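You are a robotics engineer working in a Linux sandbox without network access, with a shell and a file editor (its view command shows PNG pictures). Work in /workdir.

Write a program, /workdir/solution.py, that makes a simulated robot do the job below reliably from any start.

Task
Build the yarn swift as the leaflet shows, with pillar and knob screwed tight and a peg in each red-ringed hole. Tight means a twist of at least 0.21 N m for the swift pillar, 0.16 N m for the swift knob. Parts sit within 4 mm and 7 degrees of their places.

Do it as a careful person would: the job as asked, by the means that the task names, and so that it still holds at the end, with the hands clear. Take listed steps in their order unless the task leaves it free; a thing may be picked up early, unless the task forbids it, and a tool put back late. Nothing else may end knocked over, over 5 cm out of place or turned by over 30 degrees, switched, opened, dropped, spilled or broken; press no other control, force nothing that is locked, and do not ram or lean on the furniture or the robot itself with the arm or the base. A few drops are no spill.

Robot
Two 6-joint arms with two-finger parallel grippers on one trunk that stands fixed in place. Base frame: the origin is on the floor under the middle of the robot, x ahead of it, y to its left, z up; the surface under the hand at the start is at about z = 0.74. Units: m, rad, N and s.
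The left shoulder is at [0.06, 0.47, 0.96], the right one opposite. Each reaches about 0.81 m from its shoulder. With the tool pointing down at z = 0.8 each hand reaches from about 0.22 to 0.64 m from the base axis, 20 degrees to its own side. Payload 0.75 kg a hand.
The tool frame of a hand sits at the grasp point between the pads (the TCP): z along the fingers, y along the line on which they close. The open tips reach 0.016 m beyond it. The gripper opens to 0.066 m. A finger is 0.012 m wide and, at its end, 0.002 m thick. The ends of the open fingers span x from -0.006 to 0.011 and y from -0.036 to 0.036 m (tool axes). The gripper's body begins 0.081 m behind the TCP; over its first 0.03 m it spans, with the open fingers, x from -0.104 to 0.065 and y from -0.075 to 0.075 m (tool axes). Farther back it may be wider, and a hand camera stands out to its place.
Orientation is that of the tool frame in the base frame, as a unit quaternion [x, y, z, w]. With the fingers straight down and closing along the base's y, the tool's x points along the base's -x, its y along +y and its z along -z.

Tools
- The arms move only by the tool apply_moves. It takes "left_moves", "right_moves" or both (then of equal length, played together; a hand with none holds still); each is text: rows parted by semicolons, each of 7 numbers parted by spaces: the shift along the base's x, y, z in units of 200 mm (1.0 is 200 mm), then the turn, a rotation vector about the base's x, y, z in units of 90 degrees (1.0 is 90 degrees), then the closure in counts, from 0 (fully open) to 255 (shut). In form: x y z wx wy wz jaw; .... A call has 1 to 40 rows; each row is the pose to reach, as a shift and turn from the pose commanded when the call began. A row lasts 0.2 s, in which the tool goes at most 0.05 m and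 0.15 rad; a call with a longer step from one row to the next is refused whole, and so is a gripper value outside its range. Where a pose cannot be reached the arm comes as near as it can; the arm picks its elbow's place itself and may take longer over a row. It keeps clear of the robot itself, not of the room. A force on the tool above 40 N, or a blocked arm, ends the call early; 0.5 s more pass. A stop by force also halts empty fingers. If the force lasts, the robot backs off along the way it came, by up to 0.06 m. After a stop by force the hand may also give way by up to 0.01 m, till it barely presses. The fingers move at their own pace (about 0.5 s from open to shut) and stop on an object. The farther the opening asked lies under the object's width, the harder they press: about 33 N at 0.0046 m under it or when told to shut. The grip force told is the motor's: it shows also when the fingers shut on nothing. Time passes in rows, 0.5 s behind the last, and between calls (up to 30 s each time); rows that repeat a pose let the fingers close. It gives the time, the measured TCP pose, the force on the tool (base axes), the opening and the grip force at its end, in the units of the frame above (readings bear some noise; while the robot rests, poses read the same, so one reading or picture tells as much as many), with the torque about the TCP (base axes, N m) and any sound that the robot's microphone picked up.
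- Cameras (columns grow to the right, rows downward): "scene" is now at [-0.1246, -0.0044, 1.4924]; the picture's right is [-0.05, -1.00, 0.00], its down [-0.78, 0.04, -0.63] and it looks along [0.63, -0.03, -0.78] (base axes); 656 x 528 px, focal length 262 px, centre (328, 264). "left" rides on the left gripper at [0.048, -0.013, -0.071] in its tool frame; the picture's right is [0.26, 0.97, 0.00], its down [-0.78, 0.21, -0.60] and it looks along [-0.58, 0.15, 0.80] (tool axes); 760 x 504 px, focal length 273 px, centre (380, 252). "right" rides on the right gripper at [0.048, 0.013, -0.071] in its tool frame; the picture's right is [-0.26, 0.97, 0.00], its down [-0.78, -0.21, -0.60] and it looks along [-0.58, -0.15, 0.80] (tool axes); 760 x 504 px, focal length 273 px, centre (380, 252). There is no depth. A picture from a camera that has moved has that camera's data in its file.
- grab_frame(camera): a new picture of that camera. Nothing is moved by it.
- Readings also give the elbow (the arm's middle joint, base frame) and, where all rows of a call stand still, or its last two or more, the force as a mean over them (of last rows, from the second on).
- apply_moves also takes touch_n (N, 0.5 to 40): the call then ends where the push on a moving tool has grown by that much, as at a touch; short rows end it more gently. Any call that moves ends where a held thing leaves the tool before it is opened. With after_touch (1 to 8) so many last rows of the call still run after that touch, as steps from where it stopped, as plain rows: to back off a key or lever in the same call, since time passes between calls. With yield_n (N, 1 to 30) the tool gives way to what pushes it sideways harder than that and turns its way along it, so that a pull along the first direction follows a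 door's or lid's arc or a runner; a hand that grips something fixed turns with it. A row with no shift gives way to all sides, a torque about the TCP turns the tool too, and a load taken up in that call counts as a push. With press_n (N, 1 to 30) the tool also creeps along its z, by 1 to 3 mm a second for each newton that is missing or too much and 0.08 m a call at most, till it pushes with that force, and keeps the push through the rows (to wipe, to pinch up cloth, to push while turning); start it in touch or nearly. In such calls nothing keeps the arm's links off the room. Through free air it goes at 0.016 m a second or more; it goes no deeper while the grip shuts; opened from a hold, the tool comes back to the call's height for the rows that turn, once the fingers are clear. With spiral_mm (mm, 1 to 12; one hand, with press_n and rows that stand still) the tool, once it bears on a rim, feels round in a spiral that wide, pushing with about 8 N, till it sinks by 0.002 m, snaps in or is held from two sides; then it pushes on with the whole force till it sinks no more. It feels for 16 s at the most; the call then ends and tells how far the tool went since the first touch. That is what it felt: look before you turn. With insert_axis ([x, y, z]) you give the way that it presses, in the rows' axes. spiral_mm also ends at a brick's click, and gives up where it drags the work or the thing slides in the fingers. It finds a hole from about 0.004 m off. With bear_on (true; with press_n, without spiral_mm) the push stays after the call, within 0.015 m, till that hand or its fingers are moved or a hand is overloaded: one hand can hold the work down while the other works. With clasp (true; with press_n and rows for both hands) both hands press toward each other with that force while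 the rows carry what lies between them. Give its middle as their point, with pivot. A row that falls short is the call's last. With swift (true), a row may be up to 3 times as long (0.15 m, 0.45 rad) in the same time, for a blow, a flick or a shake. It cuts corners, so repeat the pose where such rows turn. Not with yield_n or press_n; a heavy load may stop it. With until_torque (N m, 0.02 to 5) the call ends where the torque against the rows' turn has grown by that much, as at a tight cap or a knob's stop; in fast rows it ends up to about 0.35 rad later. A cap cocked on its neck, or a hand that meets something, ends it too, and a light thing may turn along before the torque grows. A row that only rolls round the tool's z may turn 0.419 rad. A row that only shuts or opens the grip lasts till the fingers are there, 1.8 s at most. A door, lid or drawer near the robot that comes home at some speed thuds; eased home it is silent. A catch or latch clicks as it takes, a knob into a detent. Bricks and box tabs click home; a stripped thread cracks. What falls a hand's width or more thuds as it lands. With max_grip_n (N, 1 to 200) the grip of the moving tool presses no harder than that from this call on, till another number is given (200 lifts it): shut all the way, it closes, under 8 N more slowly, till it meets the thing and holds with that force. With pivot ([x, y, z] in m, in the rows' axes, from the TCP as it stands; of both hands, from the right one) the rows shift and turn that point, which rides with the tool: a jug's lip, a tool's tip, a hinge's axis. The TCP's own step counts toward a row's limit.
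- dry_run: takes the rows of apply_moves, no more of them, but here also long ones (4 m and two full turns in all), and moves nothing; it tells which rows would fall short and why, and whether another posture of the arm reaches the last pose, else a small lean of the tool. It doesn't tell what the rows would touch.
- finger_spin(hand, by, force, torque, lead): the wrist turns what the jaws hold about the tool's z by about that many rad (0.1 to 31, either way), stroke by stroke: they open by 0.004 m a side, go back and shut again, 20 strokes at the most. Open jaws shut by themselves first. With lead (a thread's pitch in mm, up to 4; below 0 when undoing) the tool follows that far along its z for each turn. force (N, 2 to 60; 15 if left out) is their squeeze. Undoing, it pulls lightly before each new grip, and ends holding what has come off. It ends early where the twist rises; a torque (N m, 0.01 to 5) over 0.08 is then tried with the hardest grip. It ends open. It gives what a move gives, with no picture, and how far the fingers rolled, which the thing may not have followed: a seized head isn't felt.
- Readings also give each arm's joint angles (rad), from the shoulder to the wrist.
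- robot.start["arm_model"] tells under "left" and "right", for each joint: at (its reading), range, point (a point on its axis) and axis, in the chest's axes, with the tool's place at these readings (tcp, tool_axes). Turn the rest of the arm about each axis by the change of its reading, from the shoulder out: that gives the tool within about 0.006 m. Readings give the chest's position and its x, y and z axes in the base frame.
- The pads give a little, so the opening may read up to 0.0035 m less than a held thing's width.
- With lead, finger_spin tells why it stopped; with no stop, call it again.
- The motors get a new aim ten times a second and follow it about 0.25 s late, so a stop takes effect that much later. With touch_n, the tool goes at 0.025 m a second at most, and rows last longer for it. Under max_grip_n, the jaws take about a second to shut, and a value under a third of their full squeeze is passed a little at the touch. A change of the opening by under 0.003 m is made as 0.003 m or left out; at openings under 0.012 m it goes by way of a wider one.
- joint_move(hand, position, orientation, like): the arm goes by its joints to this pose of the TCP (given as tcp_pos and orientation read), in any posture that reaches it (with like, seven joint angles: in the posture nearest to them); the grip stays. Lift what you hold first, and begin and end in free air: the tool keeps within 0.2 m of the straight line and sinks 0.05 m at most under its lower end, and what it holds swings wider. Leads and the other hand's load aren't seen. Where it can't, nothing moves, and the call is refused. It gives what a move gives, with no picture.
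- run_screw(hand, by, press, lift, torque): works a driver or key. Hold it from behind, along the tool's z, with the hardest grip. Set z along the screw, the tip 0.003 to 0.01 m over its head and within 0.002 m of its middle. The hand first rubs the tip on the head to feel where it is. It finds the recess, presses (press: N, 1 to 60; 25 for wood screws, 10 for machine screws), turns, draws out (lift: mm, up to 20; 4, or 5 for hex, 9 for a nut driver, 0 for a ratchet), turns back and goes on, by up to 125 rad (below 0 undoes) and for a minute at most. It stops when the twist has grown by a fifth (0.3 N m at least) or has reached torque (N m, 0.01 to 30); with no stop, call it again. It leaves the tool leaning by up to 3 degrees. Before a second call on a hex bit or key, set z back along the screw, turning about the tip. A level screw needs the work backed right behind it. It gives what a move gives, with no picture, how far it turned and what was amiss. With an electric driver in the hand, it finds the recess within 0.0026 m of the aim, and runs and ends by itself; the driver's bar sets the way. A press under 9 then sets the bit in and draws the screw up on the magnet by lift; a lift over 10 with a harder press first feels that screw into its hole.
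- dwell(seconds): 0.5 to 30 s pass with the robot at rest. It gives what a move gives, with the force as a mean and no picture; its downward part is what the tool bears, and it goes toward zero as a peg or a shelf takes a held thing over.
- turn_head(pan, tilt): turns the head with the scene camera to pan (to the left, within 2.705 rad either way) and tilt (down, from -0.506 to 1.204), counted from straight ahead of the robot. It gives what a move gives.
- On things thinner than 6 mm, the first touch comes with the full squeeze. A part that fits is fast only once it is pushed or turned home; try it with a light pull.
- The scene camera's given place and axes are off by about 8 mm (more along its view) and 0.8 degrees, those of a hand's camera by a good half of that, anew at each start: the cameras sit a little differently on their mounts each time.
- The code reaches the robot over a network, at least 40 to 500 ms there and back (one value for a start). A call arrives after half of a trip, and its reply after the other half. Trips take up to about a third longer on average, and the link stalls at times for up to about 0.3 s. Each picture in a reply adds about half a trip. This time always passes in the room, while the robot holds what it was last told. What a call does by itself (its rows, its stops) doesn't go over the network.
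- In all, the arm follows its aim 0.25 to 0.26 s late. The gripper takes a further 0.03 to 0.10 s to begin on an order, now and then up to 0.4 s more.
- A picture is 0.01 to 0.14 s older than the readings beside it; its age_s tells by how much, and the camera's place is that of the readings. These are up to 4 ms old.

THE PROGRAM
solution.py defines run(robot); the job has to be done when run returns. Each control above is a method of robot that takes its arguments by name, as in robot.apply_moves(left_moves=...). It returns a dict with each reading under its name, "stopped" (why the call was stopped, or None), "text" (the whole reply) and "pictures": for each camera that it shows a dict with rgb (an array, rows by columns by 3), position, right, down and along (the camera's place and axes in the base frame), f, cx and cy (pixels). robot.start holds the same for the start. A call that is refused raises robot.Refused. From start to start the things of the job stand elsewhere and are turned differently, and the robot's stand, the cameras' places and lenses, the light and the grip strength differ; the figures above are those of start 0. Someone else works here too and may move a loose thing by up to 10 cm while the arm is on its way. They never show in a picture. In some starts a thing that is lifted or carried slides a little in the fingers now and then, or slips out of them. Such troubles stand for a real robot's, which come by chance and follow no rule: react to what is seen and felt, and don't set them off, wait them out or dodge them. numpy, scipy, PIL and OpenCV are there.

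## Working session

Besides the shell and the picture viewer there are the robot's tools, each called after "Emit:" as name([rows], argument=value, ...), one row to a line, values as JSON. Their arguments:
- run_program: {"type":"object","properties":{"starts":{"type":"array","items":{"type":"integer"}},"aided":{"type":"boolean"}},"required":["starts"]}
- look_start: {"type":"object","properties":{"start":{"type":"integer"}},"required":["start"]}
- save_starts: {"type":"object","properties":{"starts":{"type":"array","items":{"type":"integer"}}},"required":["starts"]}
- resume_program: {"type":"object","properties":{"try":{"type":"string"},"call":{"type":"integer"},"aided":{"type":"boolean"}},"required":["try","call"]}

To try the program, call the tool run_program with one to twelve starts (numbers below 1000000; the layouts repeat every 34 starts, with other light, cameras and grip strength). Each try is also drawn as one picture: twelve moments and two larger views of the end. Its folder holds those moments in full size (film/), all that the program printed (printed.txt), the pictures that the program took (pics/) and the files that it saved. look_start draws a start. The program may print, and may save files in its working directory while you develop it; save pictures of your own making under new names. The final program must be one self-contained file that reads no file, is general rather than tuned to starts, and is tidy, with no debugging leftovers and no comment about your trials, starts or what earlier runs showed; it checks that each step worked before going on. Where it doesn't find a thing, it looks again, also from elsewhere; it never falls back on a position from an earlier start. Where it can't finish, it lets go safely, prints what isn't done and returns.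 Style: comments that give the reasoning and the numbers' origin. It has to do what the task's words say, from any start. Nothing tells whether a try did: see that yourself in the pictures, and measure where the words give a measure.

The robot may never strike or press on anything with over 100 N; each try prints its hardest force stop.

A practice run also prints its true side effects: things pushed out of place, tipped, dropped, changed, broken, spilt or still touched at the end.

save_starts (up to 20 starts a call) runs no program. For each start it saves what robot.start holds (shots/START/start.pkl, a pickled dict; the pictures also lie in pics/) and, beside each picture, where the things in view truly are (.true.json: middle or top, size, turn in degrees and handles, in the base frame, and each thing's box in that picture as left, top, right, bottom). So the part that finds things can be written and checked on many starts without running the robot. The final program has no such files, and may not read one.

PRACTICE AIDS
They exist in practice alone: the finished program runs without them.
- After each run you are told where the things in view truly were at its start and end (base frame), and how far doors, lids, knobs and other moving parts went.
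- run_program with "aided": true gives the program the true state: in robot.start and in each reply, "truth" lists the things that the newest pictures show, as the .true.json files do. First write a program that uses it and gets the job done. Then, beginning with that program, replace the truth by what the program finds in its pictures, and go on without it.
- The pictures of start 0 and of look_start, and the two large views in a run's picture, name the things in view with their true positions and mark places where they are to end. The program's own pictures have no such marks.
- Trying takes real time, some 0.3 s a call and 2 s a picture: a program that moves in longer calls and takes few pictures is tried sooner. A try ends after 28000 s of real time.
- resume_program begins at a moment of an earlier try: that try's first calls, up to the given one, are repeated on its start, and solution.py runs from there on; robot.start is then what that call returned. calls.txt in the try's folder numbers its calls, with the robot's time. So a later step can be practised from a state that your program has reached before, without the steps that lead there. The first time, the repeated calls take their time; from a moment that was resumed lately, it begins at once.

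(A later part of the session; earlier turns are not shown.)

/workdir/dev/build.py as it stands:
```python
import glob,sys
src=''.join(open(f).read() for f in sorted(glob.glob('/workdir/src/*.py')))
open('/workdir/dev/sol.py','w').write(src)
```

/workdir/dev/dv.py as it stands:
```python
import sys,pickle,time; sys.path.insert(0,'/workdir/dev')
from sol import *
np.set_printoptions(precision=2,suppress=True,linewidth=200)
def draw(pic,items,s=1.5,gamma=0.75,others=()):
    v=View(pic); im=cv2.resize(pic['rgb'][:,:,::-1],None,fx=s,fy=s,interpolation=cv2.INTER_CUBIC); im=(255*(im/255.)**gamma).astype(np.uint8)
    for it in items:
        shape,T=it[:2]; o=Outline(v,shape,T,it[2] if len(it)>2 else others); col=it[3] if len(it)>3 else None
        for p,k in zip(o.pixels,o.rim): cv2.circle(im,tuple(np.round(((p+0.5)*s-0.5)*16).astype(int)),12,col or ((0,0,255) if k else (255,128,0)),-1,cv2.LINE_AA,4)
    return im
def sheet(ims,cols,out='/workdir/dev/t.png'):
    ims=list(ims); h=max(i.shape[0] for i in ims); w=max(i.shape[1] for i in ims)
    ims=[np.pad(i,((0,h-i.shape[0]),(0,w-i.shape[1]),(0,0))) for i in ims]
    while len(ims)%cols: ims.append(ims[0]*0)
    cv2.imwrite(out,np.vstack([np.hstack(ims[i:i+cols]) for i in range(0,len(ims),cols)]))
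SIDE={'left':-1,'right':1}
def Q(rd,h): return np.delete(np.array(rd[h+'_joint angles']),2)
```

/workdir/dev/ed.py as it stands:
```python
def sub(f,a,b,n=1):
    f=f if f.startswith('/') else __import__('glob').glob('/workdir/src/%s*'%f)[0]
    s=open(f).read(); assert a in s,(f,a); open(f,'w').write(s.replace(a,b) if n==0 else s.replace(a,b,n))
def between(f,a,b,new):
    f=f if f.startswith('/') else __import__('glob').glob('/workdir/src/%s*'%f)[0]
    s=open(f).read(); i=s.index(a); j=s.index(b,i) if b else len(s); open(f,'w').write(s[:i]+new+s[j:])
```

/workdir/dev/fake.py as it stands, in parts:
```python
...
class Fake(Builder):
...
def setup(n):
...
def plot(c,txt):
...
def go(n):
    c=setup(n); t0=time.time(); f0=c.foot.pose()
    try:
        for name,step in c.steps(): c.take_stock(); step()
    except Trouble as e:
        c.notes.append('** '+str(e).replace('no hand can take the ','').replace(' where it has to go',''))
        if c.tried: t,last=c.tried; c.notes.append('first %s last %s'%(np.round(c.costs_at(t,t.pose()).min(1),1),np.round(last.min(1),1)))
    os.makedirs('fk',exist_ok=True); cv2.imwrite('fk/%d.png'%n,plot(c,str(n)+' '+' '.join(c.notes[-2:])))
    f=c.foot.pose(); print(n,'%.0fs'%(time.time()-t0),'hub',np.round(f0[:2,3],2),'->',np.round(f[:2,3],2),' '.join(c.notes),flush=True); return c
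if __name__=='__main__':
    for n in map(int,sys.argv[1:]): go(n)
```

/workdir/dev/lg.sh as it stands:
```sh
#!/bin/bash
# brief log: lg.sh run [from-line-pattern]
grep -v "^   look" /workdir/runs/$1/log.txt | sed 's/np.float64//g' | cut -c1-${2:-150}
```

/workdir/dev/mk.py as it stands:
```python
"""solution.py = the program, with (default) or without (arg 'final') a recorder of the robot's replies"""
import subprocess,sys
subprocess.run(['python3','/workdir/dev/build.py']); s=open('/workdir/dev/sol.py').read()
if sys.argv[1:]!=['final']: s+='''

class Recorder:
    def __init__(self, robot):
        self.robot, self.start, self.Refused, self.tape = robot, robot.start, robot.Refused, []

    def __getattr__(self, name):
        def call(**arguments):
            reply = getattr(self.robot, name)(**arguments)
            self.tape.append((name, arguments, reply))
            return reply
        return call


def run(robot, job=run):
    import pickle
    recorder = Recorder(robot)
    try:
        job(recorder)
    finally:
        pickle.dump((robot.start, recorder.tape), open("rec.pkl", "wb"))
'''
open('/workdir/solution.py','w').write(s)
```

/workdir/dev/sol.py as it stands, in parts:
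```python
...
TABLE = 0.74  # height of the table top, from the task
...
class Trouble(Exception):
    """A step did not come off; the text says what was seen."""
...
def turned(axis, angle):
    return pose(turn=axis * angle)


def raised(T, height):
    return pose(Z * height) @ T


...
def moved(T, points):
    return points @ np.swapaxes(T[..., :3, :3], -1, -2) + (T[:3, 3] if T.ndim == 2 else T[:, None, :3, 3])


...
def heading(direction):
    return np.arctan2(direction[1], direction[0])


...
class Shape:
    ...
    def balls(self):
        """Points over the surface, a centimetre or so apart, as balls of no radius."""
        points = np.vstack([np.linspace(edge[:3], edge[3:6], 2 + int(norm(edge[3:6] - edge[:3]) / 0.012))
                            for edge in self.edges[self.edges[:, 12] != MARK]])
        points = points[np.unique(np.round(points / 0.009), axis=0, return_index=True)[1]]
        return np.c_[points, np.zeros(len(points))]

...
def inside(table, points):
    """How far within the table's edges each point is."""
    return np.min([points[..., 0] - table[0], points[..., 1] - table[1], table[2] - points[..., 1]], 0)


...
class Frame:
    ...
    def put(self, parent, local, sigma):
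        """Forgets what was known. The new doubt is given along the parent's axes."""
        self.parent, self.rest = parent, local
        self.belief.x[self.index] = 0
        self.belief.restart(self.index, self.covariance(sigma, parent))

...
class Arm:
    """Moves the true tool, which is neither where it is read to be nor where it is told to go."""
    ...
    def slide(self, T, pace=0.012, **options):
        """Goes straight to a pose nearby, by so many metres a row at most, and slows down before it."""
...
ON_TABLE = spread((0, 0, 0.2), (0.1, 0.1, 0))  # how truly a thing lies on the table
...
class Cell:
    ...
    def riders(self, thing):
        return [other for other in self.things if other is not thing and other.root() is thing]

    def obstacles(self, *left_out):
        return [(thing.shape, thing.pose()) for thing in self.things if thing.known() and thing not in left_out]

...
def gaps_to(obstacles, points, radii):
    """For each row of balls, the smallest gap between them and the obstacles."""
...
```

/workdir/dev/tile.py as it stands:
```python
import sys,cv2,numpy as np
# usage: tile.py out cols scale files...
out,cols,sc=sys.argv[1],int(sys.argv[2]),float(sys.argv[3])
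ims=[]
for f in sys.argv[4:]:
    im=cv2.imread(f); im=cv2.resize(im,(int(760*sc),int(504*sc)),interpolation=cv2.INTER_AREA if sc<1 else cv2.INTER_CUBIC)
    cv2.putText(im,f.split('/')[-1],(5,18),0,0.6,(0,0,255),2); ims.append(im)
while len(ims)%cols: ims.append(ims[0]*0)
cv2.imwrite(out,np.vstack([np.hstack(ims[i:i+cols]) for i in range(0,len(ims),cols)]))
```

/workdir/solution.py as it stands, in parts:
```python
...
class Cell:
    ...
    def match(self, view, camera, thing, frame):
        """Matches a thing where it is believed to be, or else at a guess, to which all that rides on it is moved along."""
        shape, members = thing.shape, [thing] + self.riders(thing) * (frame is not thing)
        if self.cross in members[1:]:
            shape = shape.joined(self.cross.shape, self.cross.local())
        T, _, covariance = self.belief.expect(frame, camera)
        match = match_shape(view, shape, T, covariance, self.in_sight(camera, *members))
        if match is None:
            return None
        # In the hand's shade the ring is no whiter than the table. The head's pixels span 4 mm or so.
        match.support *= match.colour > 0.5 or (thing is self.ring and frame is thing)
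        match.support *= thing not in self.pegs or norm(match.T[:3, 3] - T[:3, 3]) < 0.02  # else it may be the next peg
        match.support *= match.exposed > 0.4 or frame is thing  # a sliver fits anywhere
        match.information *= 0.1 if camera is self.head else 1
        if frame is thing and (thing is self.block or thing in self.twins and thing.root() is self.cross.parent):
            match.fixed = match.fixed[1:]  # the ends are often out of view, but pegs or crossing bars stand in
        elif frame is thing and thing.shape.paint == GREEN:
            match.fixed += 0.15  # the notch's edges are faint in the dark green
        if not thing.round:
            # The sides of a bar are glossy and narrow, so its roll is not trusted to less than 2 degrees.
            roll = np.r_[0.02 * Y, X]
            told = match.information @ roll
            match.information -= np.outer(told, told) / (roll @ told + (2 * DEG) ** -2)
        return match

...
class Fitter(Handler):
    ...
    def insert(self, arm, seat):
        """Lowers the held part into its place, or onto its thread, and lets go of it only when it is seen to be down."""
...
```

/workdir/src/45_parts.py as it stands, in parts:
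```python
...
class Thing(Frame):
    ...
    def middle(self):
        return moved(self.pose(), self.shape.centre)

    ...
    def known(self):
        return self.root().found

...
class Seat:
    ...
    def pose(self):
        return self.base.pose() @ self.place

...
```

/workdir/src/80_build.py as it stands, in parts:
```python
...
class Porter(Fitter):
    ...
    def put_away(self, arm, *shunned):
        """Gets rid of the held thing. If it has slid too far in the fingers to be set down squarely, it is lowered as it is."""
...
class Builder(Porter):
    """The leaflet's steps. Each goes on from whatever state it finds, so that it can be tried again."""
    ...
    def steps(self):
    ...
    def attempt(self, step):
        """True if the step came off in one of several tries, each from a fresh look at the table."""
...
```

```bash
cd /workdir/dev; cat > mc.py <<'E'
"""planning only, with shaken layouts, drift and drops"""
from fake import *
import io,contextlib
PD=float(os.environ.get('PD',.08))
def free(c,t,T,gap=.002):
    P=moved(T,t.balls[:,:3])[None]
    return gaps_to(c.obstacles(t,*c.riders(t)),P,t.balls[:,3])[0]>gap and inside(c.table,P).min()>.01
def shift(c,t,xy,yaw,gap=.002):
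    T0=t.pose(); T=pose(np.r_[T0[:2,3]+xy,0],Z*yaw)@pose(-np.r_[T0[:2,3],0])@T0
    if free(c,t,T,gap): t.put(c.room,T,ON_TABLE+1e-4); return True
take0,put0,ins0,scr0,slide0=Builder.take,Builder.put_down,Builder.insert,Builder.screw_home,Arm.slide
def take(s,arm,t,hold):
    p0=t.middle(); take0(s,arm,t,hold); r=s.rng
    if r.random()<PD:
        goal=s.site[:3,3] if s.site is not None else p0
        for _ in range(200):
            p=p0+(goal-p0)*r.random()**2+r.normal(0,.03 if t.round else .012,3); p[2]=TABLE
            rest=t.rests[0]; yaw=r.uniform(0,7) if t.round else heading(t.pose()[:3,0])+r.normal(0,.2)
            T=pose(p,Z*yaw)@rest; T=pose(np.r_[p[:2]-moved(T,t.shape.centre)[:2],0])@T
            if free(s,t,T):
                arm.held=None; t.put(s.room,T,ON_TABLE+1e-4); s.notes.append('DROP'); raise Trouble('drop')
def put_down(s,arm,T):
    t=arm.held; put0(s,arm,T); t.put(s.room,pose(np.r_[t.pose()[:2,3]-T[:2,3],0])@pose(T[:3,3],Z*0)@(lambda A:pose(-A[:3,3])@A)(t.pose()),ON_TABLE+1e-4); shift(s,t,s.rng.normal(0,.003,2),s.rng.normal(0,.03))
def screw_home(s,arm,t,*a):
    scr0(s,arm,t,*a); shift(s,s.foot,s.rng.normal(0,.007,2),s.rng.normal(0,.1))
    if t is s.knob and s.rng.random()<.5: s.lower.rest=s.lower.rest@turned(Z,s.rng.normal(-.2,.3))
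def free_hands(s):
    for arm in s.arms:
        if arm.pose()[2,3]<TABLE+.18: arm.slide(raised(arm.pose(),.06),learn=False)
        if arm.held: arm.hold.cost+=.5; s.put_away(arm)
turn0=Builder.turn_arms
Fake.take,Fake.put_down,Fake.screw_home,Fake.free_hands=take,put_down,screw_home,free_hands
Fake.start_afresh=lambda s:None
def make(seed):
    c=setup(seed%34); c.rng=r=np.random.default_rng(seed); common=r.normal(0,.008,2)
    loose=[t for t in c.things if t.parent is c.room and t.known()]
    for t in loose:
        T=pose(np.r_[common,0])@t.pose(); t.put(c.room,T,ON_TABLE+1e-4)
    for t in loose:
        if t is not c.leaflet: shift(c,t,r.normal(0,.004,2),r.normal(0,.03))
    if r.random()<.5:
        t=r.choice([t for t in loose if t.grips])
        for _ in range(30):
            a=r.uniform(0,7)
            if shift(c,t,r.uniform(.04,.1)*np.array([np.cos(a),np.sin(a)]),r.normal(0,.3),.015): c.notes.append('moved:'+hook.SHORT(t)); break
    return c
def go(seed):
    c=make(seed); t0=time.time(); ok=True; im0=plot(c,str(seed))
    for name,step in c.steps():
        out=io.StringIO()
        with contextlib.redirect_stdout(out): ok=c.attempt(step)
        tr=[l[9:] for l in out.getvalue().splitlines() if 'drop' not in l]
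        if tr: c.notes.append('{%dx %s}'%(len(tr),' / '.join(dict.fromkeys(tr)).replace('no hand can take the ','').replace(' where it has to go.','')))
        if not ok: c.notes.append('** '+name); break
    if not ok:
        os.makedirs('fk',exist_ok=True); cv2.imwrite('fk/%d.png'%seed,plot(c,str(seed)+' '+' '.join(c.notes[-2:]))); c.robot=None
        for a in c.arms: a.robot=None
        pickle.dump(c,open('fk/%d.pkl'%seed,'wb'))
    print(seed,'%.0fs'%(time.time()-t0),'hub',np.round(c.foot.pose()[:2,3],2),' '.join(c.notes),flush=True); return c
if __name__=='__main__':
    for n in map(int,sys.argv[1:]): go(n)
E
cat > mc.sh <<'E'
cd /workdir; python3 dev/build.py; cd dev; export OMP_NUM_THREADS=1
echo $@ | xargs -n1 -P2 python3 mc.py > m0.txt 2>&1; sort -n m0.txt > m1.txt
python3 - <<'P'
from dv import *
bad=[l.split()[0] for l in open('m1.txt') if '**' in l]; print('bad',bad)
if bad: sheet([cv2.imread('fk/%s.png'%n) for n in bad[:16]],4)
P
E
time bash mc.sh $(seq 100 133); cut -c1-330 m1.txt
```

```text
bad ['100', '103', '104', '108', '110', '119', '124', '131']
100 40s hub [ 0.47 -0.11] ?lower Rlower+20 Rfoot+0 Rcross+0 Rpillar-42 DROP Rpillar+55 Lring+35 Rlower+0 Rupper+0 Rknob+35 Rp4+40 Lp1+55 Lp2+40 Lp3+25 DROP {7x peg 3} ** the pegs put in
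101 30s hub [ 0.39 -0.04] Rfoot+0 Rcross+0 Lpillar+55 Lring+20 Rlower+0 Rupper+0 Lknob+20 Rupper+0 Rupper+0 Lp4+55 Lp1+25 Lp2+25 Lp3+25
102 52s hub [ 0.49 -0.09] moved:knob Rlower+20(3.6)~16 DROP Rlower+20 Rfoot+0 Rcross+0[inf] Lpillar+90 Lpillar+55 Lring+35 Rlower+0 Rupper+0 Lknob+35 Lp2-40 Rp2+25 Lp3+55 Lp1+40 Lp4+25
103 42s hub [ 0.39 -0.02] moved:cross Rpillar-90 Lfoot+20 Rcross+0 Rpillar+55(2.8) Lring+20 Rlower+0 Rupper+0 Lknob+20 Lp4+40 DROP Lp1+40 Lp2+25 Lp3+25 {7x peg 4} ** the pegs put in
104 51s hub [ 0.42 -0.22] moved:pillar Rcross+0 Lpillar-132 Lpillar+55 Rpillar+42 Rring+20 Rlower+0 Rupper+0 Lknob+0 Rknob+20 Rp2+10 Rp3+10 DROP Rp4+25 Lp1+40 {7x peg 3} ** the pegs put in
105 40s hub [ 0.47 -0.11] Rknob+0 Rfoot+0~8 Rcross+0 Lpillar-42 Lp2+55 Lring+20 Rring+20 Rlower+0 Rupper+0 Rknob+0 Rupper+0 Lp2+55 Rp2+25 Lp3+25 Rp3+25 Lp4+40 Lp1+25
106 23s hub [0.37 0.02] Lfoot+0 Rcross+0 Lpillar-115 Lpillar+55 Lring+0 Rlower+0 Rupper+0 Lknob+0 Llower+0 Rupper+0 Lp1+25 Lp2+25 Lp4+25 Lp3+10
107 21s hub [ 0.4  -0.03] Lknob+0 Rcross+0 Lpillar+55(3.2)~15 Rring+20 Rlower+0 Rupper+0 Lknob+20 Rlower+0 Lp4+40 Lp3+25 Lp2+25 Lp1+25
108 30s hub [ 0.46 -0.08] Lknob+20 Rfoot+0 Rcross+0 Lpillar+55 Lring+35 Rlower+0 DROP Rlower+0 Rupper+0 Lknob+35 Rupper+0 Rupper+0 Lp2+10 Rp2+25 Lp1+40 Lp4+40 DROP Lp4+55 Lp3+25 DROP {6x peg 3} ** the pegs put in
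109 17s hub [ 0.43 -0.04] Rfoot+0 Rcross+0 Lpillar+55 Lring+20 Rlower+0 DROP Rlower+0 Rupper+0 Lknob+20 Lp1+55 Lp4+40 Lp2+25 Lp3+10 DROP Lp3-90
110 24s hub [0.37 0.01] Lfoot+0 Rcross+0 Lpillar+55 Lring+0 {8x lower arm} ** the lower arm put on
111 19s hub [0.39 0.02] moved:lower Rlower+0 Lfoot+0 Rcross+0 Lpillar-42 Lring+0 Rlower+0 Rupper+0 Lknob+0 Llower+0 Llower+0 Lp4+40 Lp3+25 DROP Lp3-55 Lp2+25 Lp1+25
112 17s hub [ 0.42 -0.07] moved:cross Rcross+0 Lpillar+55(3.1)~14 Lring+20 Rlower+0 Rupper+0 Lknob+20 Lp1+55 Lp4+40 Lp3+25 Lp2+25
113 17s hub [ 0.38 -0.09] moved:lower Rfoot+0 Rcross+0 Rpillar+55 Lring+35 Rlower+0 Rupper+0 Lknob+35 Rupper+0 Lp1+55 Lp4+40 Lp2+25 Lp3+25
114 17s hub [ 0.45 -0.05] ?ring Rlower+0 DROP Rlower+0 Rcross+0 DROP Rcross+0 Lpillar+55 DROP Lpillar+55(3.7)~14 Lring+20 Rlower+0 Rupper+0 Lknob+20 Rlower+0 Rp1+55(2.9) Lp4+40 Lp3+25 Lp2+25
115 30s hub [ 0.41 -0.05] ?pillar moved:foot Rknob+0 Rfoot+40 DROP Rfoot+40 Rcross+0 Lpillar-90 Lpillar+55 Lring+20 DROP Lring+20 Rlower+0 Rupper+0 Rknob+0 DROP Rknob+0 Lp3+40 Lp4+40 Lp2+25 Lp1+25
116 19s hub [ 0.42 -0.06] ?lower ?upper moved:ring Rlower-25 Lknob+20 Rcross+0 Rpillar+55 Lring+20 DROP Lring+20 Rlower-25 Rupper+0 DROP Rupper+0 Lknob+20 Rlower+0 Lp3+55 Lp4+40 Lp2+25 Lp1+25
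117 38s hub [ 0.42 -0.02] moved:cross Lpillar+90 Rfoot+0 Rcross+0 DROP Rcross+0 Lpillar+90 Lpillar+55 Lring+35 Rlower+0 Rupper+0 Lknob+20 Lp1+40 Lp2+40 Lp3+25 Lp4+25
118 17s hub [ 0.49 -0.08] Rknob+0 Rfoot+0 Rcross+0 Lpillar+55 Lring+35 Rlower+0 DROP Rlower+0 Rupper+0 Rknob+0 Lp3+10 Rp3+25 Lp1+55 Lp2+40 Lp4+25
119 32s hub [ 0.48 -0.13] Rpillar+55 Rcross+0 Rpillar+0 Rring+20 Rlower+0 Rupper+0 Lknob+50 Rlower+0 Rlower+0 Lp1+55 Rp4+40 Lp3+55 DROP Lp2+25 {7x peg 3} ** the pegs put in
120 17s hub [ 0.43 -0.05] ?pillar ?ring moved:pillar Rlower+0 Lfoot+20 Rcross+0 Lpillar+55 Lring+20 Rlower+0 Rupper+0 Lknob+20 Lp3+55 Lp4+40 Lp2+25 Lp1+25
121 17s hub [ 0.45 -0.1 ] Rfoot+0 Rcross+0 Lpillar+55(3.1)~14 Rring+20 Rlower+20 Rupper+0 Lknob+35 Lp2+10 Rp2+25 Lp1+55 Lp3+25 DROP Lp4+25 Rp1+25 Lp3+55 Rp3+25
122 34s hub [ 0.38 -0.02] Lknob+0 DROP Rknob+0 Lfoot+0 Rcross+0 Lpillar+999 Lpillar+55 Lring+20 Rlower+0 Rupper+0 Rknob+0 Rlower+0 Lp4+40 Lp3+25 Lp2+25 Lp1+10
123 21s hub [ 0.42 -0.04] moved:foot Rlower+0 Rfoot+20 Rcross+0 Lpillar+90 DROP Lpillar+55 Lring+20 Rlower+0 Rupper+0 Lknob+20 Rupper+0 Lp4+55 Lp3+40 Lp1+25 Lp2+25
124 29s hub [ 0.5 -0.1] ?lower ?upper moved:upper Rupper+20 Rfoot+0 Rcross+20 Rpillar+999(3.0) Rpillar+55 Rring+35 Rlower+0 Rupper+0 DROP Rupper+0 Lknob+50 Lp3+40 Rp3+25 DROP Lp1+55 DROP Lp2+55 Lp4+25 {6x peg 1} ** the pegs put in
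125 22s hub [ 0.4  -0.07] Rlower+0 Rfoot+0 Rcross+0 Lpillar+55 Lring+20 Rlower+0 Rupper+0 Lknob+35 Rlower+0 Rlower+0 Lp4+55 Lp3+40 Lp2+25 DROP Lp1+25 Rp1+25 Lp2+55 Rp1+25
126 32s hub [ 0.41 -0.06] Rlower+0 Rfoot+0 DROP Rfoot+0 Rcross+0 Lpillar+55 Rring+0 Rlower+0 Rupper+0 Lknob+20 DROP Lknob+20 Rupper+0 Lp3+55 Lp4+40 Lp1+25 Lp2+25
127 24s hub [ 0.48 -0.08] Rlower+0 Lfoot+20 Rcross+0 Lp2+55 Lpillar-42 Lring+35 Rlower+0 Rupper+0 Lknob+35 Lp2+55 DROP Lp2-90 Rp2+25 Lp1+25 Rp1+25 Lp3+25 Lp4+25
128 24s hub [ 0.45 -0.05] Rfoot+0 Rcross+0 Lpillar+90 DROP Lpillar+90 DROP Lpillar+999 Lpillar+55 Lring+20 Rlower+0 Rupper+0 Lknob+35 DROP Lknob+20 Rupper+0 Rupper+0 LIMIT[2] Lp1+55 Lp4+40 Lp3+25 Lp2+25
129 22s hub [ 0.5  -0.18] ?pillar moved:foot Rfoot+0 Rcross+0 Lpillar+90 Lpillar+55 Rpillar+0 Rring+20 Rlower+0(2.2)~8 Rupper+0 Rknob+0 Rlower+0 Rp3+40(2.7) Lp2+55 Rp4+25 Lp1+55
130 25s hub [ 0.43 -0.08] moved:pillar Lknob+20 Rfoot+0 Rcross+0 Lpillar-90 Lpillar+55 Lring+35 Rlower+0 Rupper+0 Lknob+35 Rlower+0 Rp4+40 Lp3+40 Lp2+40 Lp1+25
131 30s hub [ 0.42 -0.12] Rpillar-90 Rfoot+0 Rcross+0 Rpillar+55 Lring+35 Rlower+0 Rupper+0 Lknob+35 Lp2+40 DROP Lp1+40 Rp4+40 Lp3+25 {7x peg 2} ** the pegs put in
132 17s hub [ 0.41 -0.11] Rcross+0 Rpillar-42 Rring+0 Rlower+0 Rupper+0 Lknob+35 Rp1+55 Lp2+40 Lp3+40 Lp4+25
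133 17s hub [ 0.45 -0.06] moved:upper Rlower+0 Lfoot+20 Rcross+0 Lpillar+55 Lring+20 Rlower+0 Rupper+0 Lknob+20 Lp3+10 Rp3+25 Lp4+40 Lp2+40 Lp1+25
real	7m48.254s
user	13m41.523s
sys	0m8.255s
```

View /workdir/dev/t.png

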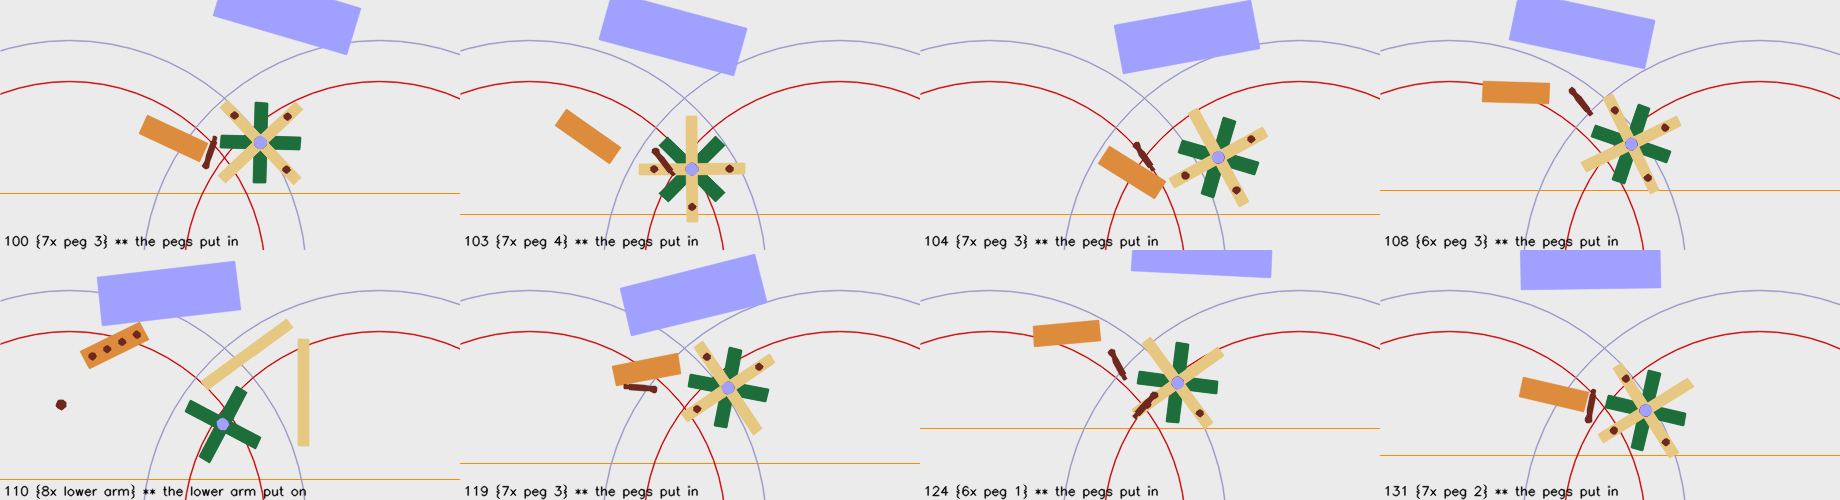

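```bash
cd /workdir/runs; for r in 03[4-7]_*; do [ -f $r/log.txt ] || { echo "$r nolog: $(grep -c Trouble $r/printed.txt)"; continue; }; n=$(grep -c "^Trouble" $r/log.txt); [ $n = 0 ] && continue; echo "== $r"; grep -v "^   look" $r/log.txt | awk '/>> clasp/{c=$0} /^Trouble/{print "   ", substr(c,10,60), "=>", substr($0,10,90)}' | uniq | head -5; done; ps aux | grep relog | head -3
```

```text
== 034_start36
    #518 t=738 right peg 2 grip(lean 10 at [ 2.  0. 56.]) => the right camera does not show the peg 2 where it should be.
    #533 t=760 right peg 2 grip(lean 10 at [ 2.  0. 56.]) => the right camera does not show the peg 2 where it should be.
    #550 t=783 right peg 2 grip(lean 10 at [ 2.  0. 56.]) => the right camera does not show the peg 2 where it should be.
    #665 t=943 right peg 1 grip(lean 25 at [-1.  0. 57.]) => the right camera does not show the peg 1 where it should be.
== 034_start40
    #507 t=664 right upper arm grip(lean 0 at [113.   0.  22.]) => the right camera does not show the lower arm where it should be.
== 034_start42
    #225 t=291 left lower arm grip(lean 40 at [-40.   0.  20.]) => the left camera does not show the lower arm where it should be.
    #549 t=722 left peg 2 grip(lean 25 at [-1.  0. 57.]) => the left arm did not get there: stopped (left hand): the held thing left the tool; the com
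    #549 t=722 left peg 2 grip(lean 25 at [-1.  0. 57.]) => the peg 2 is nowhere to be seen.
    #710 t=921 left peg 3 grip(lean 25 at [-1.  0. 57.]) => no hand can take the peg 2 where it has to go.
    #710 t=921 left peg 3 grip(lean 25 at [-1.  0. 57.]) => the peg 2 is nowhere to be seen.
== 034_start54
    #530 t=831 left peg 4 grip(lean 55 at [-5.  0. 55.]) => the left camera does not show the peg 4 where it should be.
    #542 t=850 left peg 4 grip(lean 55 at [-5.  0. 55.]) => the left camera does not show the peg 4 where it should be.
    #557 t=875 left peg 4 grip(lean 40 at [-3.  0. 56.]) => the left camera does not show the peg 4 where it should be.
    #591 t=928 left peg 4 grip(lean 55 at [-5.  0. 55.]) => the left camera does not show the peg 4 where it should be.
    #603 t=947 left peg 4 grip(lean 55 at [-5.  0. 55.]) => the left camera does not show the peg 4 where it should be.
== 036_start35
    #37 t=56 right pillar grip(lean -65 at [ 9.  0. 25.]) => the right arm did not get there: stopped in row 20 (right hand): the held thing left the t
== 036_start37
    #611 t=918 left peg 3 grip(lean 90 at [-8.  0. 51.]) => a move of the left arm was refused: it found no way there; nothing moved.
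    #635 t=960 left peg 3 grip(lean 90 at [-8.  0. 51.]) => the left camera does not show the upper arm where it should be.
    #635 t=960 left peg 3 grip(lean 90 at [-8.  0. 51.]) => a move of the left arm was refused: it found no way there; nothing moved.
    #682 t=1028 left peg 3 grip(lean 90 at [-8.  0. 51.]) => the left camera does not show the upper arm where it should be.
    #682 t=1028 left peg 3 grip(lean 90 at [-8.  0. 51.]) => a move of the left arm was refused: it found no way there; nothing moved.
== 036_start39
    #522 t=892 left peg 3 grip(lean 25 at [-1.  0. 57.]) => the left camera does not show the peg 3 where it should be.
== 036_start43
    #595 t=978 left peg 3 grip(lean 25 at [-1.  0. 57.]) => the left camera does not show the peg 3 where it should be.
== 036_start44
    #62 t=101 left pillar grip(lean 55 at [-5.  0. 31.]) => the left arm did not get there: stopped in row 9 (left hand): the held thing left the tool
    #349 t=530 left knob grip(lean 35 at [-6.  0. 22.]) => the left camera does not show the knob where it should be.
== 036_start47
    #119 t=205 right pillar grip(lean 90 at [-8.  0. 27.]) => the right arm did not get there: stopped in row 9 (right hand): the held thing left the to
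    #313 t=523 right lower arm grip(lean 0 at [-30.   0.  22.]) => the right arm did not get there: stopped in row 5 (right hand): the held thing left the to
    #329 t=547 right lower arm grip(lean 0 at [-30.   0.  22.]) => the right arm did not get there: stopped in row 9 (right hand): the held thing left the to
    #682 t=1107 left peg 3 grip(lean 25 at [-1.  0. 57.]) => the left camera does not show the upper arm where it should be.
    #727 t=1187 left peg 3 grip(lean 25 at [-1.  0. 57.]) => the left camera does not show the upper arm where it should be.
== 036_start50
    #53 t=86 right studded foot grip(lean 0 at [-0. -3. 37.]) => the right camera does not show the studded foot where it should be.
    #64 t=102 right studded foot grip(lean 0 at [-0. -3. 37.]) => the right camera does not show the studded foot where it should be.
    #75 t=127 right studded foot grip(lean 0 at [-0. -3. 37.]) => the right camera does not show the studded foot where it should be.
    #315 t=482 right lower arm grip(lean 0 at [34.  0. 22.]) => the lower arm does not go down into its place.
== 036_start56
    #610 t=922 left peg 2 grip(lean 25 at [-1.  0. 57.]) => the left camera does not show the lower arm where it should be.
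== 036_start59
    #69 t=116 right cross foot grip(lean 0 at [34.  0. 22.]) => the right arm did not get there: stopped in row 5 (right hand): the held thing left the to
    #912 t=1418 left peg 2 grip(lean 25 at [-1.  0. 57.]) => no hand can take the peg 4 where it has to go.
== 036_start70
    #514 t=808 right peg 3 grip(lean 10 at [ 2.  0. 56.]) => the right camera does not show the lower arm where it should be.
    #514 t=808 right peg 3 grip(lean 10 at [ 2.  0. 56.]) => the right camera does not show the peg block where it should be.
== 037_start104
    #64 t=99 left pillar grip(lean -115 at [ 6.  0. 18.]) => the left camera does not show the pillar where it should be.
037_start45 nolog: 0
037_start46 nolog: 0
== 037_start48
    #295 t=469 right upper arm grip(lean 0 at [34.  0. 22.]) => no hand can take the peg 4 where it has to go.
037_start49 nolog: 0
037_start51 nolog: 0
== 037_start52
    #338 t=526 right upper arm grip(lean 0 at [34.  0. 22.]) => no hand can take the knob where it has to go.
== 037_start53
    #201 t=336 right bearing ring grip(lean 20 at [-2.  0. 19.]) => the right camera does not show the bearing ring where it should be.
037_start61 nolog: 0
== 037_start62
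    #33 t=51 right studded foot grip(lean 0 at [34.  0. 22.]) => the right arm did not get there: stopped in row 5 (right hand): the held thing left the to
    #243 t=433 right lower arm grip(lean 0 at [34.  0. 22.]) => the right arm did not get there: stopped in row 8 (right hand): the held thing left the to
== 037_start71
    #68 t=118 right cross foot grip(lean 0 at [-30.   0.  22.]) => the right arm did not get there: stopped in row 8 (right hand): the held thing left the to
    #598 t=987 left peg 2 grip(lean -90 at [ 9.  0. 45.]) => the left camera does not show the peg 2 where it should be.
== 037_start93
    #552 t=783 left peg 4 grip(lean -90 at [ 9.  0. 45.]) => the left camera does not show the peg 4 where it should be.
agent    13312  0.0  0.0   4320  2660 ?        S    16:26   0:00 grep relog
```

```bash
cd /workdir/runs; for r in 037_start104 037_start53 037_start71 037_start93; do echo "== $r"; grep -B6 -A3 "^Trouble.*does not show" $r/log.txt | cut -c1-250; done
```

```text
== 037_start104
   inserted [('cross', np.float64(0.3))]
== checkpoint 62 t=97
Done: the feet crossed.
   look 64 H leaflet 100/98/86 z0.9 d2.4 | foot 100/99/97 z0.2 d0.2 | lower 93/92/86 z0.6 d0.3 | upper 89/84/90 z0.4 d0.5 | block 97/95/98 z0.5 d0.6 | pillar 95/90/76 z0.5 d1.3 | knob 100/94/99 z0.4 d0.8 | ring 74/69/98 z0.0 d0.0
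>> clasp #64 t=99 left pillar grip(lean -115 at [ 6.  0. 18.])
   look 67 l **pillar 0/3/0 z0.6 d1.1 | **pillar 0/9/11 z2.2 d9.8
Trouble: the left camera does not show the pillar where it should be.
>> free_hands #67 t=107 
   look 72 H leaflet 100/98/87 z0.8 d1.3 | foot 98/97/97 z0.2 d0.1 | lower 93/91/85 z0.5 d0.2 | upper 90/87/89 z0.4 d0.4 | block 96/93/98 z0.4 d0.4 | **pillar 0/17/0 z0.1 d0.1 | knob 100/94/99 z0.2 d0.3 | ring 75/69/98 z0.1 d0.1
>> find #72 t=115 pillar
== 037_start53
Done: the pillar screwed tight.
   look 198 H leaflet 100/98/88 z1.4 d1.9 | foot 98/98/96 z1.0 d1.0 | lower 93/88/87 z1.4 d1.6 | upper 90/81/92 z1.2 d0.4 | block 98/96/97 z0.7 d1.2 | **knob 0/41/32 z0.2 d0.4 | ring 63/61/98 z1.0 d1.3
>> find #198 t=332 knob
   look 201 l knob 100/98/99 z0.5 d0.6
>> clasp #201 t=336 right bearing ring grip(lean 20 at [-2.  0. 19.])
   look 207 r foot 100/98/99 z1.9 d1.9 | block 95/94/99 z2.7 d2.7 | p2 93/96/92 z1.1 d0.6 | p3 100/98/97 z1.3 d0.6 | p4 97/97/96 z2.0 d1.1 | **ring 8/7/1 z0.3 d0.1 | **ring 22/19/3 z2.6 d12.9
Trouble: the right camera does not show the bearing ring where it should be.
>> free_hands #207 t=345 
   look 213 H leaflet 100/98/88 z0.8 d0.5 | foot 100/98/96 z1.3 d1.1 | lower 93/88/87 z1.1 d1.1 | upper 91/87/92 z1.1 d0.4 | block 100/98/98 z0.4 d0.3 | **knob 0/29/45 z0.1 d0.2 | **ring 36/34/0 z0.1 d0.1
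>> find #213 t=355 knob
== 037_start71
   look 601 l block 100/98/100 z0.5 d0.1 | p2 76/71/99 z2.3 d1.1
   look 603 l block 100/98/99 z0.8 d0.4 | p2 88/77/99 z2.2 d0.8
   shut 14.4 miss [ 0.  -0.6  0.5 -3.3  1.3  3.5]
   look 607 l p2 97/80/93 z0.3 d0.3 | block 100/99/99 z0.7 d0.3
>> insert #607 t=1003 left seat(lower arm [390. -13. 825.])
   look 610 l upper 100/98/97 z2.4 d4.3 | lower 97/94/92 z1.7 d1.4 | **p2 0/76/47 z1.1 d0.2 | **p2 69/47/72 z0.8 d2.8
Trouble: the left camera does not show the peg 2 where it should be.
>> free_hands #610 t=1014 
>> put_away #611 t=1016 left
>> put_down #611 t=1016 left T[418. 128. 748.] z[-0.2  1.   0. ]
== 037_start93
   look 564 l lower 100/98/95 z2.3 d2.7 | upper 98/98/95 z2.4 d1.5 | **p4 0/83/49 z0.6 d0.2 | p4 68/68/73 z1.2 d3.6
   look 566 l lower 97/94/91 z1.4 d0.6 | upper 98/98/93 z0.9 d0.4 | p4 63/63/56 z1.7 d0.4
   lined up #569 [ 0.1 -0.   0.3 -0.9 -1.2 -1.1]
   sunk #571 -0.8 F [-4.7, 3.7, 2.6]
   look 572 l lower 67/62/80 z2.8 d0.8 | **upper 96/96/94 z5.8 d0.9 | upper 97/97/95 z2.6 d1.6 | p4 62/60/55 z0.7 d0.1 | **knob 0/69/8 z1.5 d1.1
   look 576 l lower 100/99/93 z2.4 d1.1 | upper 100/91/100 z4.9 d2.4 | **p4 0/87/34 z1.1 d0.4 | **p4 0/96/31 z0.8 d4.3
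Trouble: the left camera does not show the peg 4 where it should be.
>> free_hands #576 t=819 
   look 582 H leaflet 100/98/81 z0.3 d0.2 | foot 97/92/70 z0.4 d0.4 | block 100/97/98 z0.3 d0.2
>> find #582 t=826 peg 4
```

```bash
cd /workdir; dev/lg.sh 037_start71 140 | grep -n "p2\|peg 2\|put_\|clear" | head -30; dev/lg.sh 037_start93 140 | grep -n "p4\|peg 4\|put_\|clear" | head -30; python3 dev/tile.py dev/t.png 3 0.62 runs/037_start71/ov/607.jpg runs/037_start71/ov/610.jpg runs/037_start93/ov/564.jpg runs/037_start93/ov/566.jpg runs/037_start93/ov/572.jpg runs/037_start93/ov/576.jpg
```

```text
10:>> clear_away #33 t=48 knob
13:>> put_away #45 t=78 right
14:>> put_down #45 t=78 right T[ 375. -254.  740.] z[0. 0. 1.]
17:>> put_down #61 t=105 right T[443. -59. 740.] z[0. 0. 1.]
28:>> put_down #100 t=177 right T[462. -87. 740.] z[0. 0. 1.]
58:>> clear_away #239 t=414 peg 2 bearing ring
59:>> clasp #239 t=414 left peg 2 grip(lean 55 at [-6.  0. 56.])
61:>> put_away #253 t=437 left bearing ring
62:>> put_down #253 t=437 left T[422. 232. 748.] z[ 0. -1.  0.]
63:>> clear_away #263 t=462 peg 3 bearing ring
66:>> put_away #276 t=483 left bearing ring
67:>> put_down #276 t=483 left T[498. 336. 748.] z[0.7 0.7 0. ]
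70:>> put_down #298 t=530 left T[411.  14. 740.] z[0. 0. 1.]
126:>> clasp #598 t=987 left peg 2 grip(lean -90 at [ 9.  0. 45.])
129:Trouble: the left camera does not show the peg 2 where it should be.
131:>> put_away #611 t=1016 left
132:>> put_down #611 t=1016 left T[418. 128. 748.] z[-0.2  1.   0. ]
133:>> clasp #622 t=1042 left peg 2 grip(lean 55 at [-6.  0. 56.])
138:   inserted [('p2', (0.8))]
139:>> clasp #645 t=1087 right peg 2 grip(lean 25 at [-1.  0. 57.])
145:   inserted [('p2', (0.2))]
10:>> clear_away #32 t=36 lower arm
13:>> put_away #43 t=61 right
14:>> put_down #43 t=61 right T[ 638. -281.  740.] z[0. 0. 1.]
17:>> put_down #63 t=90 left T[459. -70. 740.] z[0. 0. 1.]
26:>> clear_away #104 t=150 peg 4 pillar
27:>> clasp #104 t=150 left peg 4 grip(lean 55 at [-6.  0. 56.])
29:>> put_away #115 t=165 left pillar
30:>> put_down #115 t=165 left T[497. 201. 748.] z[-0.7 -0.7  0. ]
33:>> put_down #134 t=201 left T[406. 503. 755.] z[0.6 0.8 0. ]
111:>> clasp #552 t=783 left peg 4 grip(lean -90 at [ 9.  0. 45.])
116:Trouble: the left camera does not show the peg 4 where it should be.
118:>> find #582 t=826 peg 4
```

View /workdir/dev/t.png

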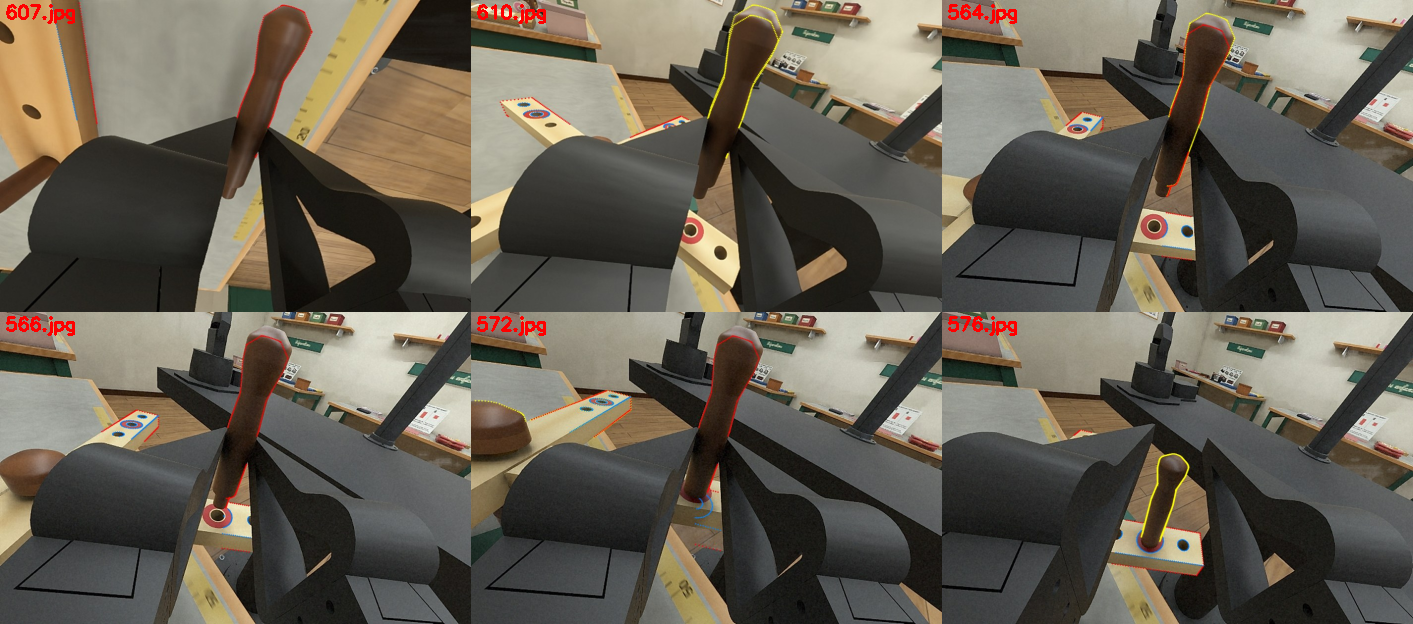

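```bash
cd /workdir; python3 - <<'E'
import sys; sys.path.insert(0,'dev')
from ed import *
sub('50','''        # In the hand's shade the ring is no whiter than the table. The head's pixels span 4 mm or so.
        match.support *= match.colour > 0.5 or (thing is self.ring and frame is thing)
''','''        # In the hand's shade the ring is no whiter than the table, and against the light a peg is nearly black.
        least = 0.5 if frame is not thing else 0 if thing is self.ring else 0.25 if thing in self.pegs else 0.5
        match.support *= match.colour >= least
''')
sub('50','''        match.information *= 0.1 if camera is self.head else 1
''','''        match.information *= 0.1 if camera is self.head else 1  # the head's pixels span 4 mm or so
''')
E
python3 dev/mk.py; python3 -m pyflakes solution.py 2>/dev/null | head; rm -rf runs/036_*/st runs/034_*/st; cd dev; (PD=0 nohup bash mc.sh $(seq 200 301) > mc.out 2>&1 &)
```

```text
(no output)
```

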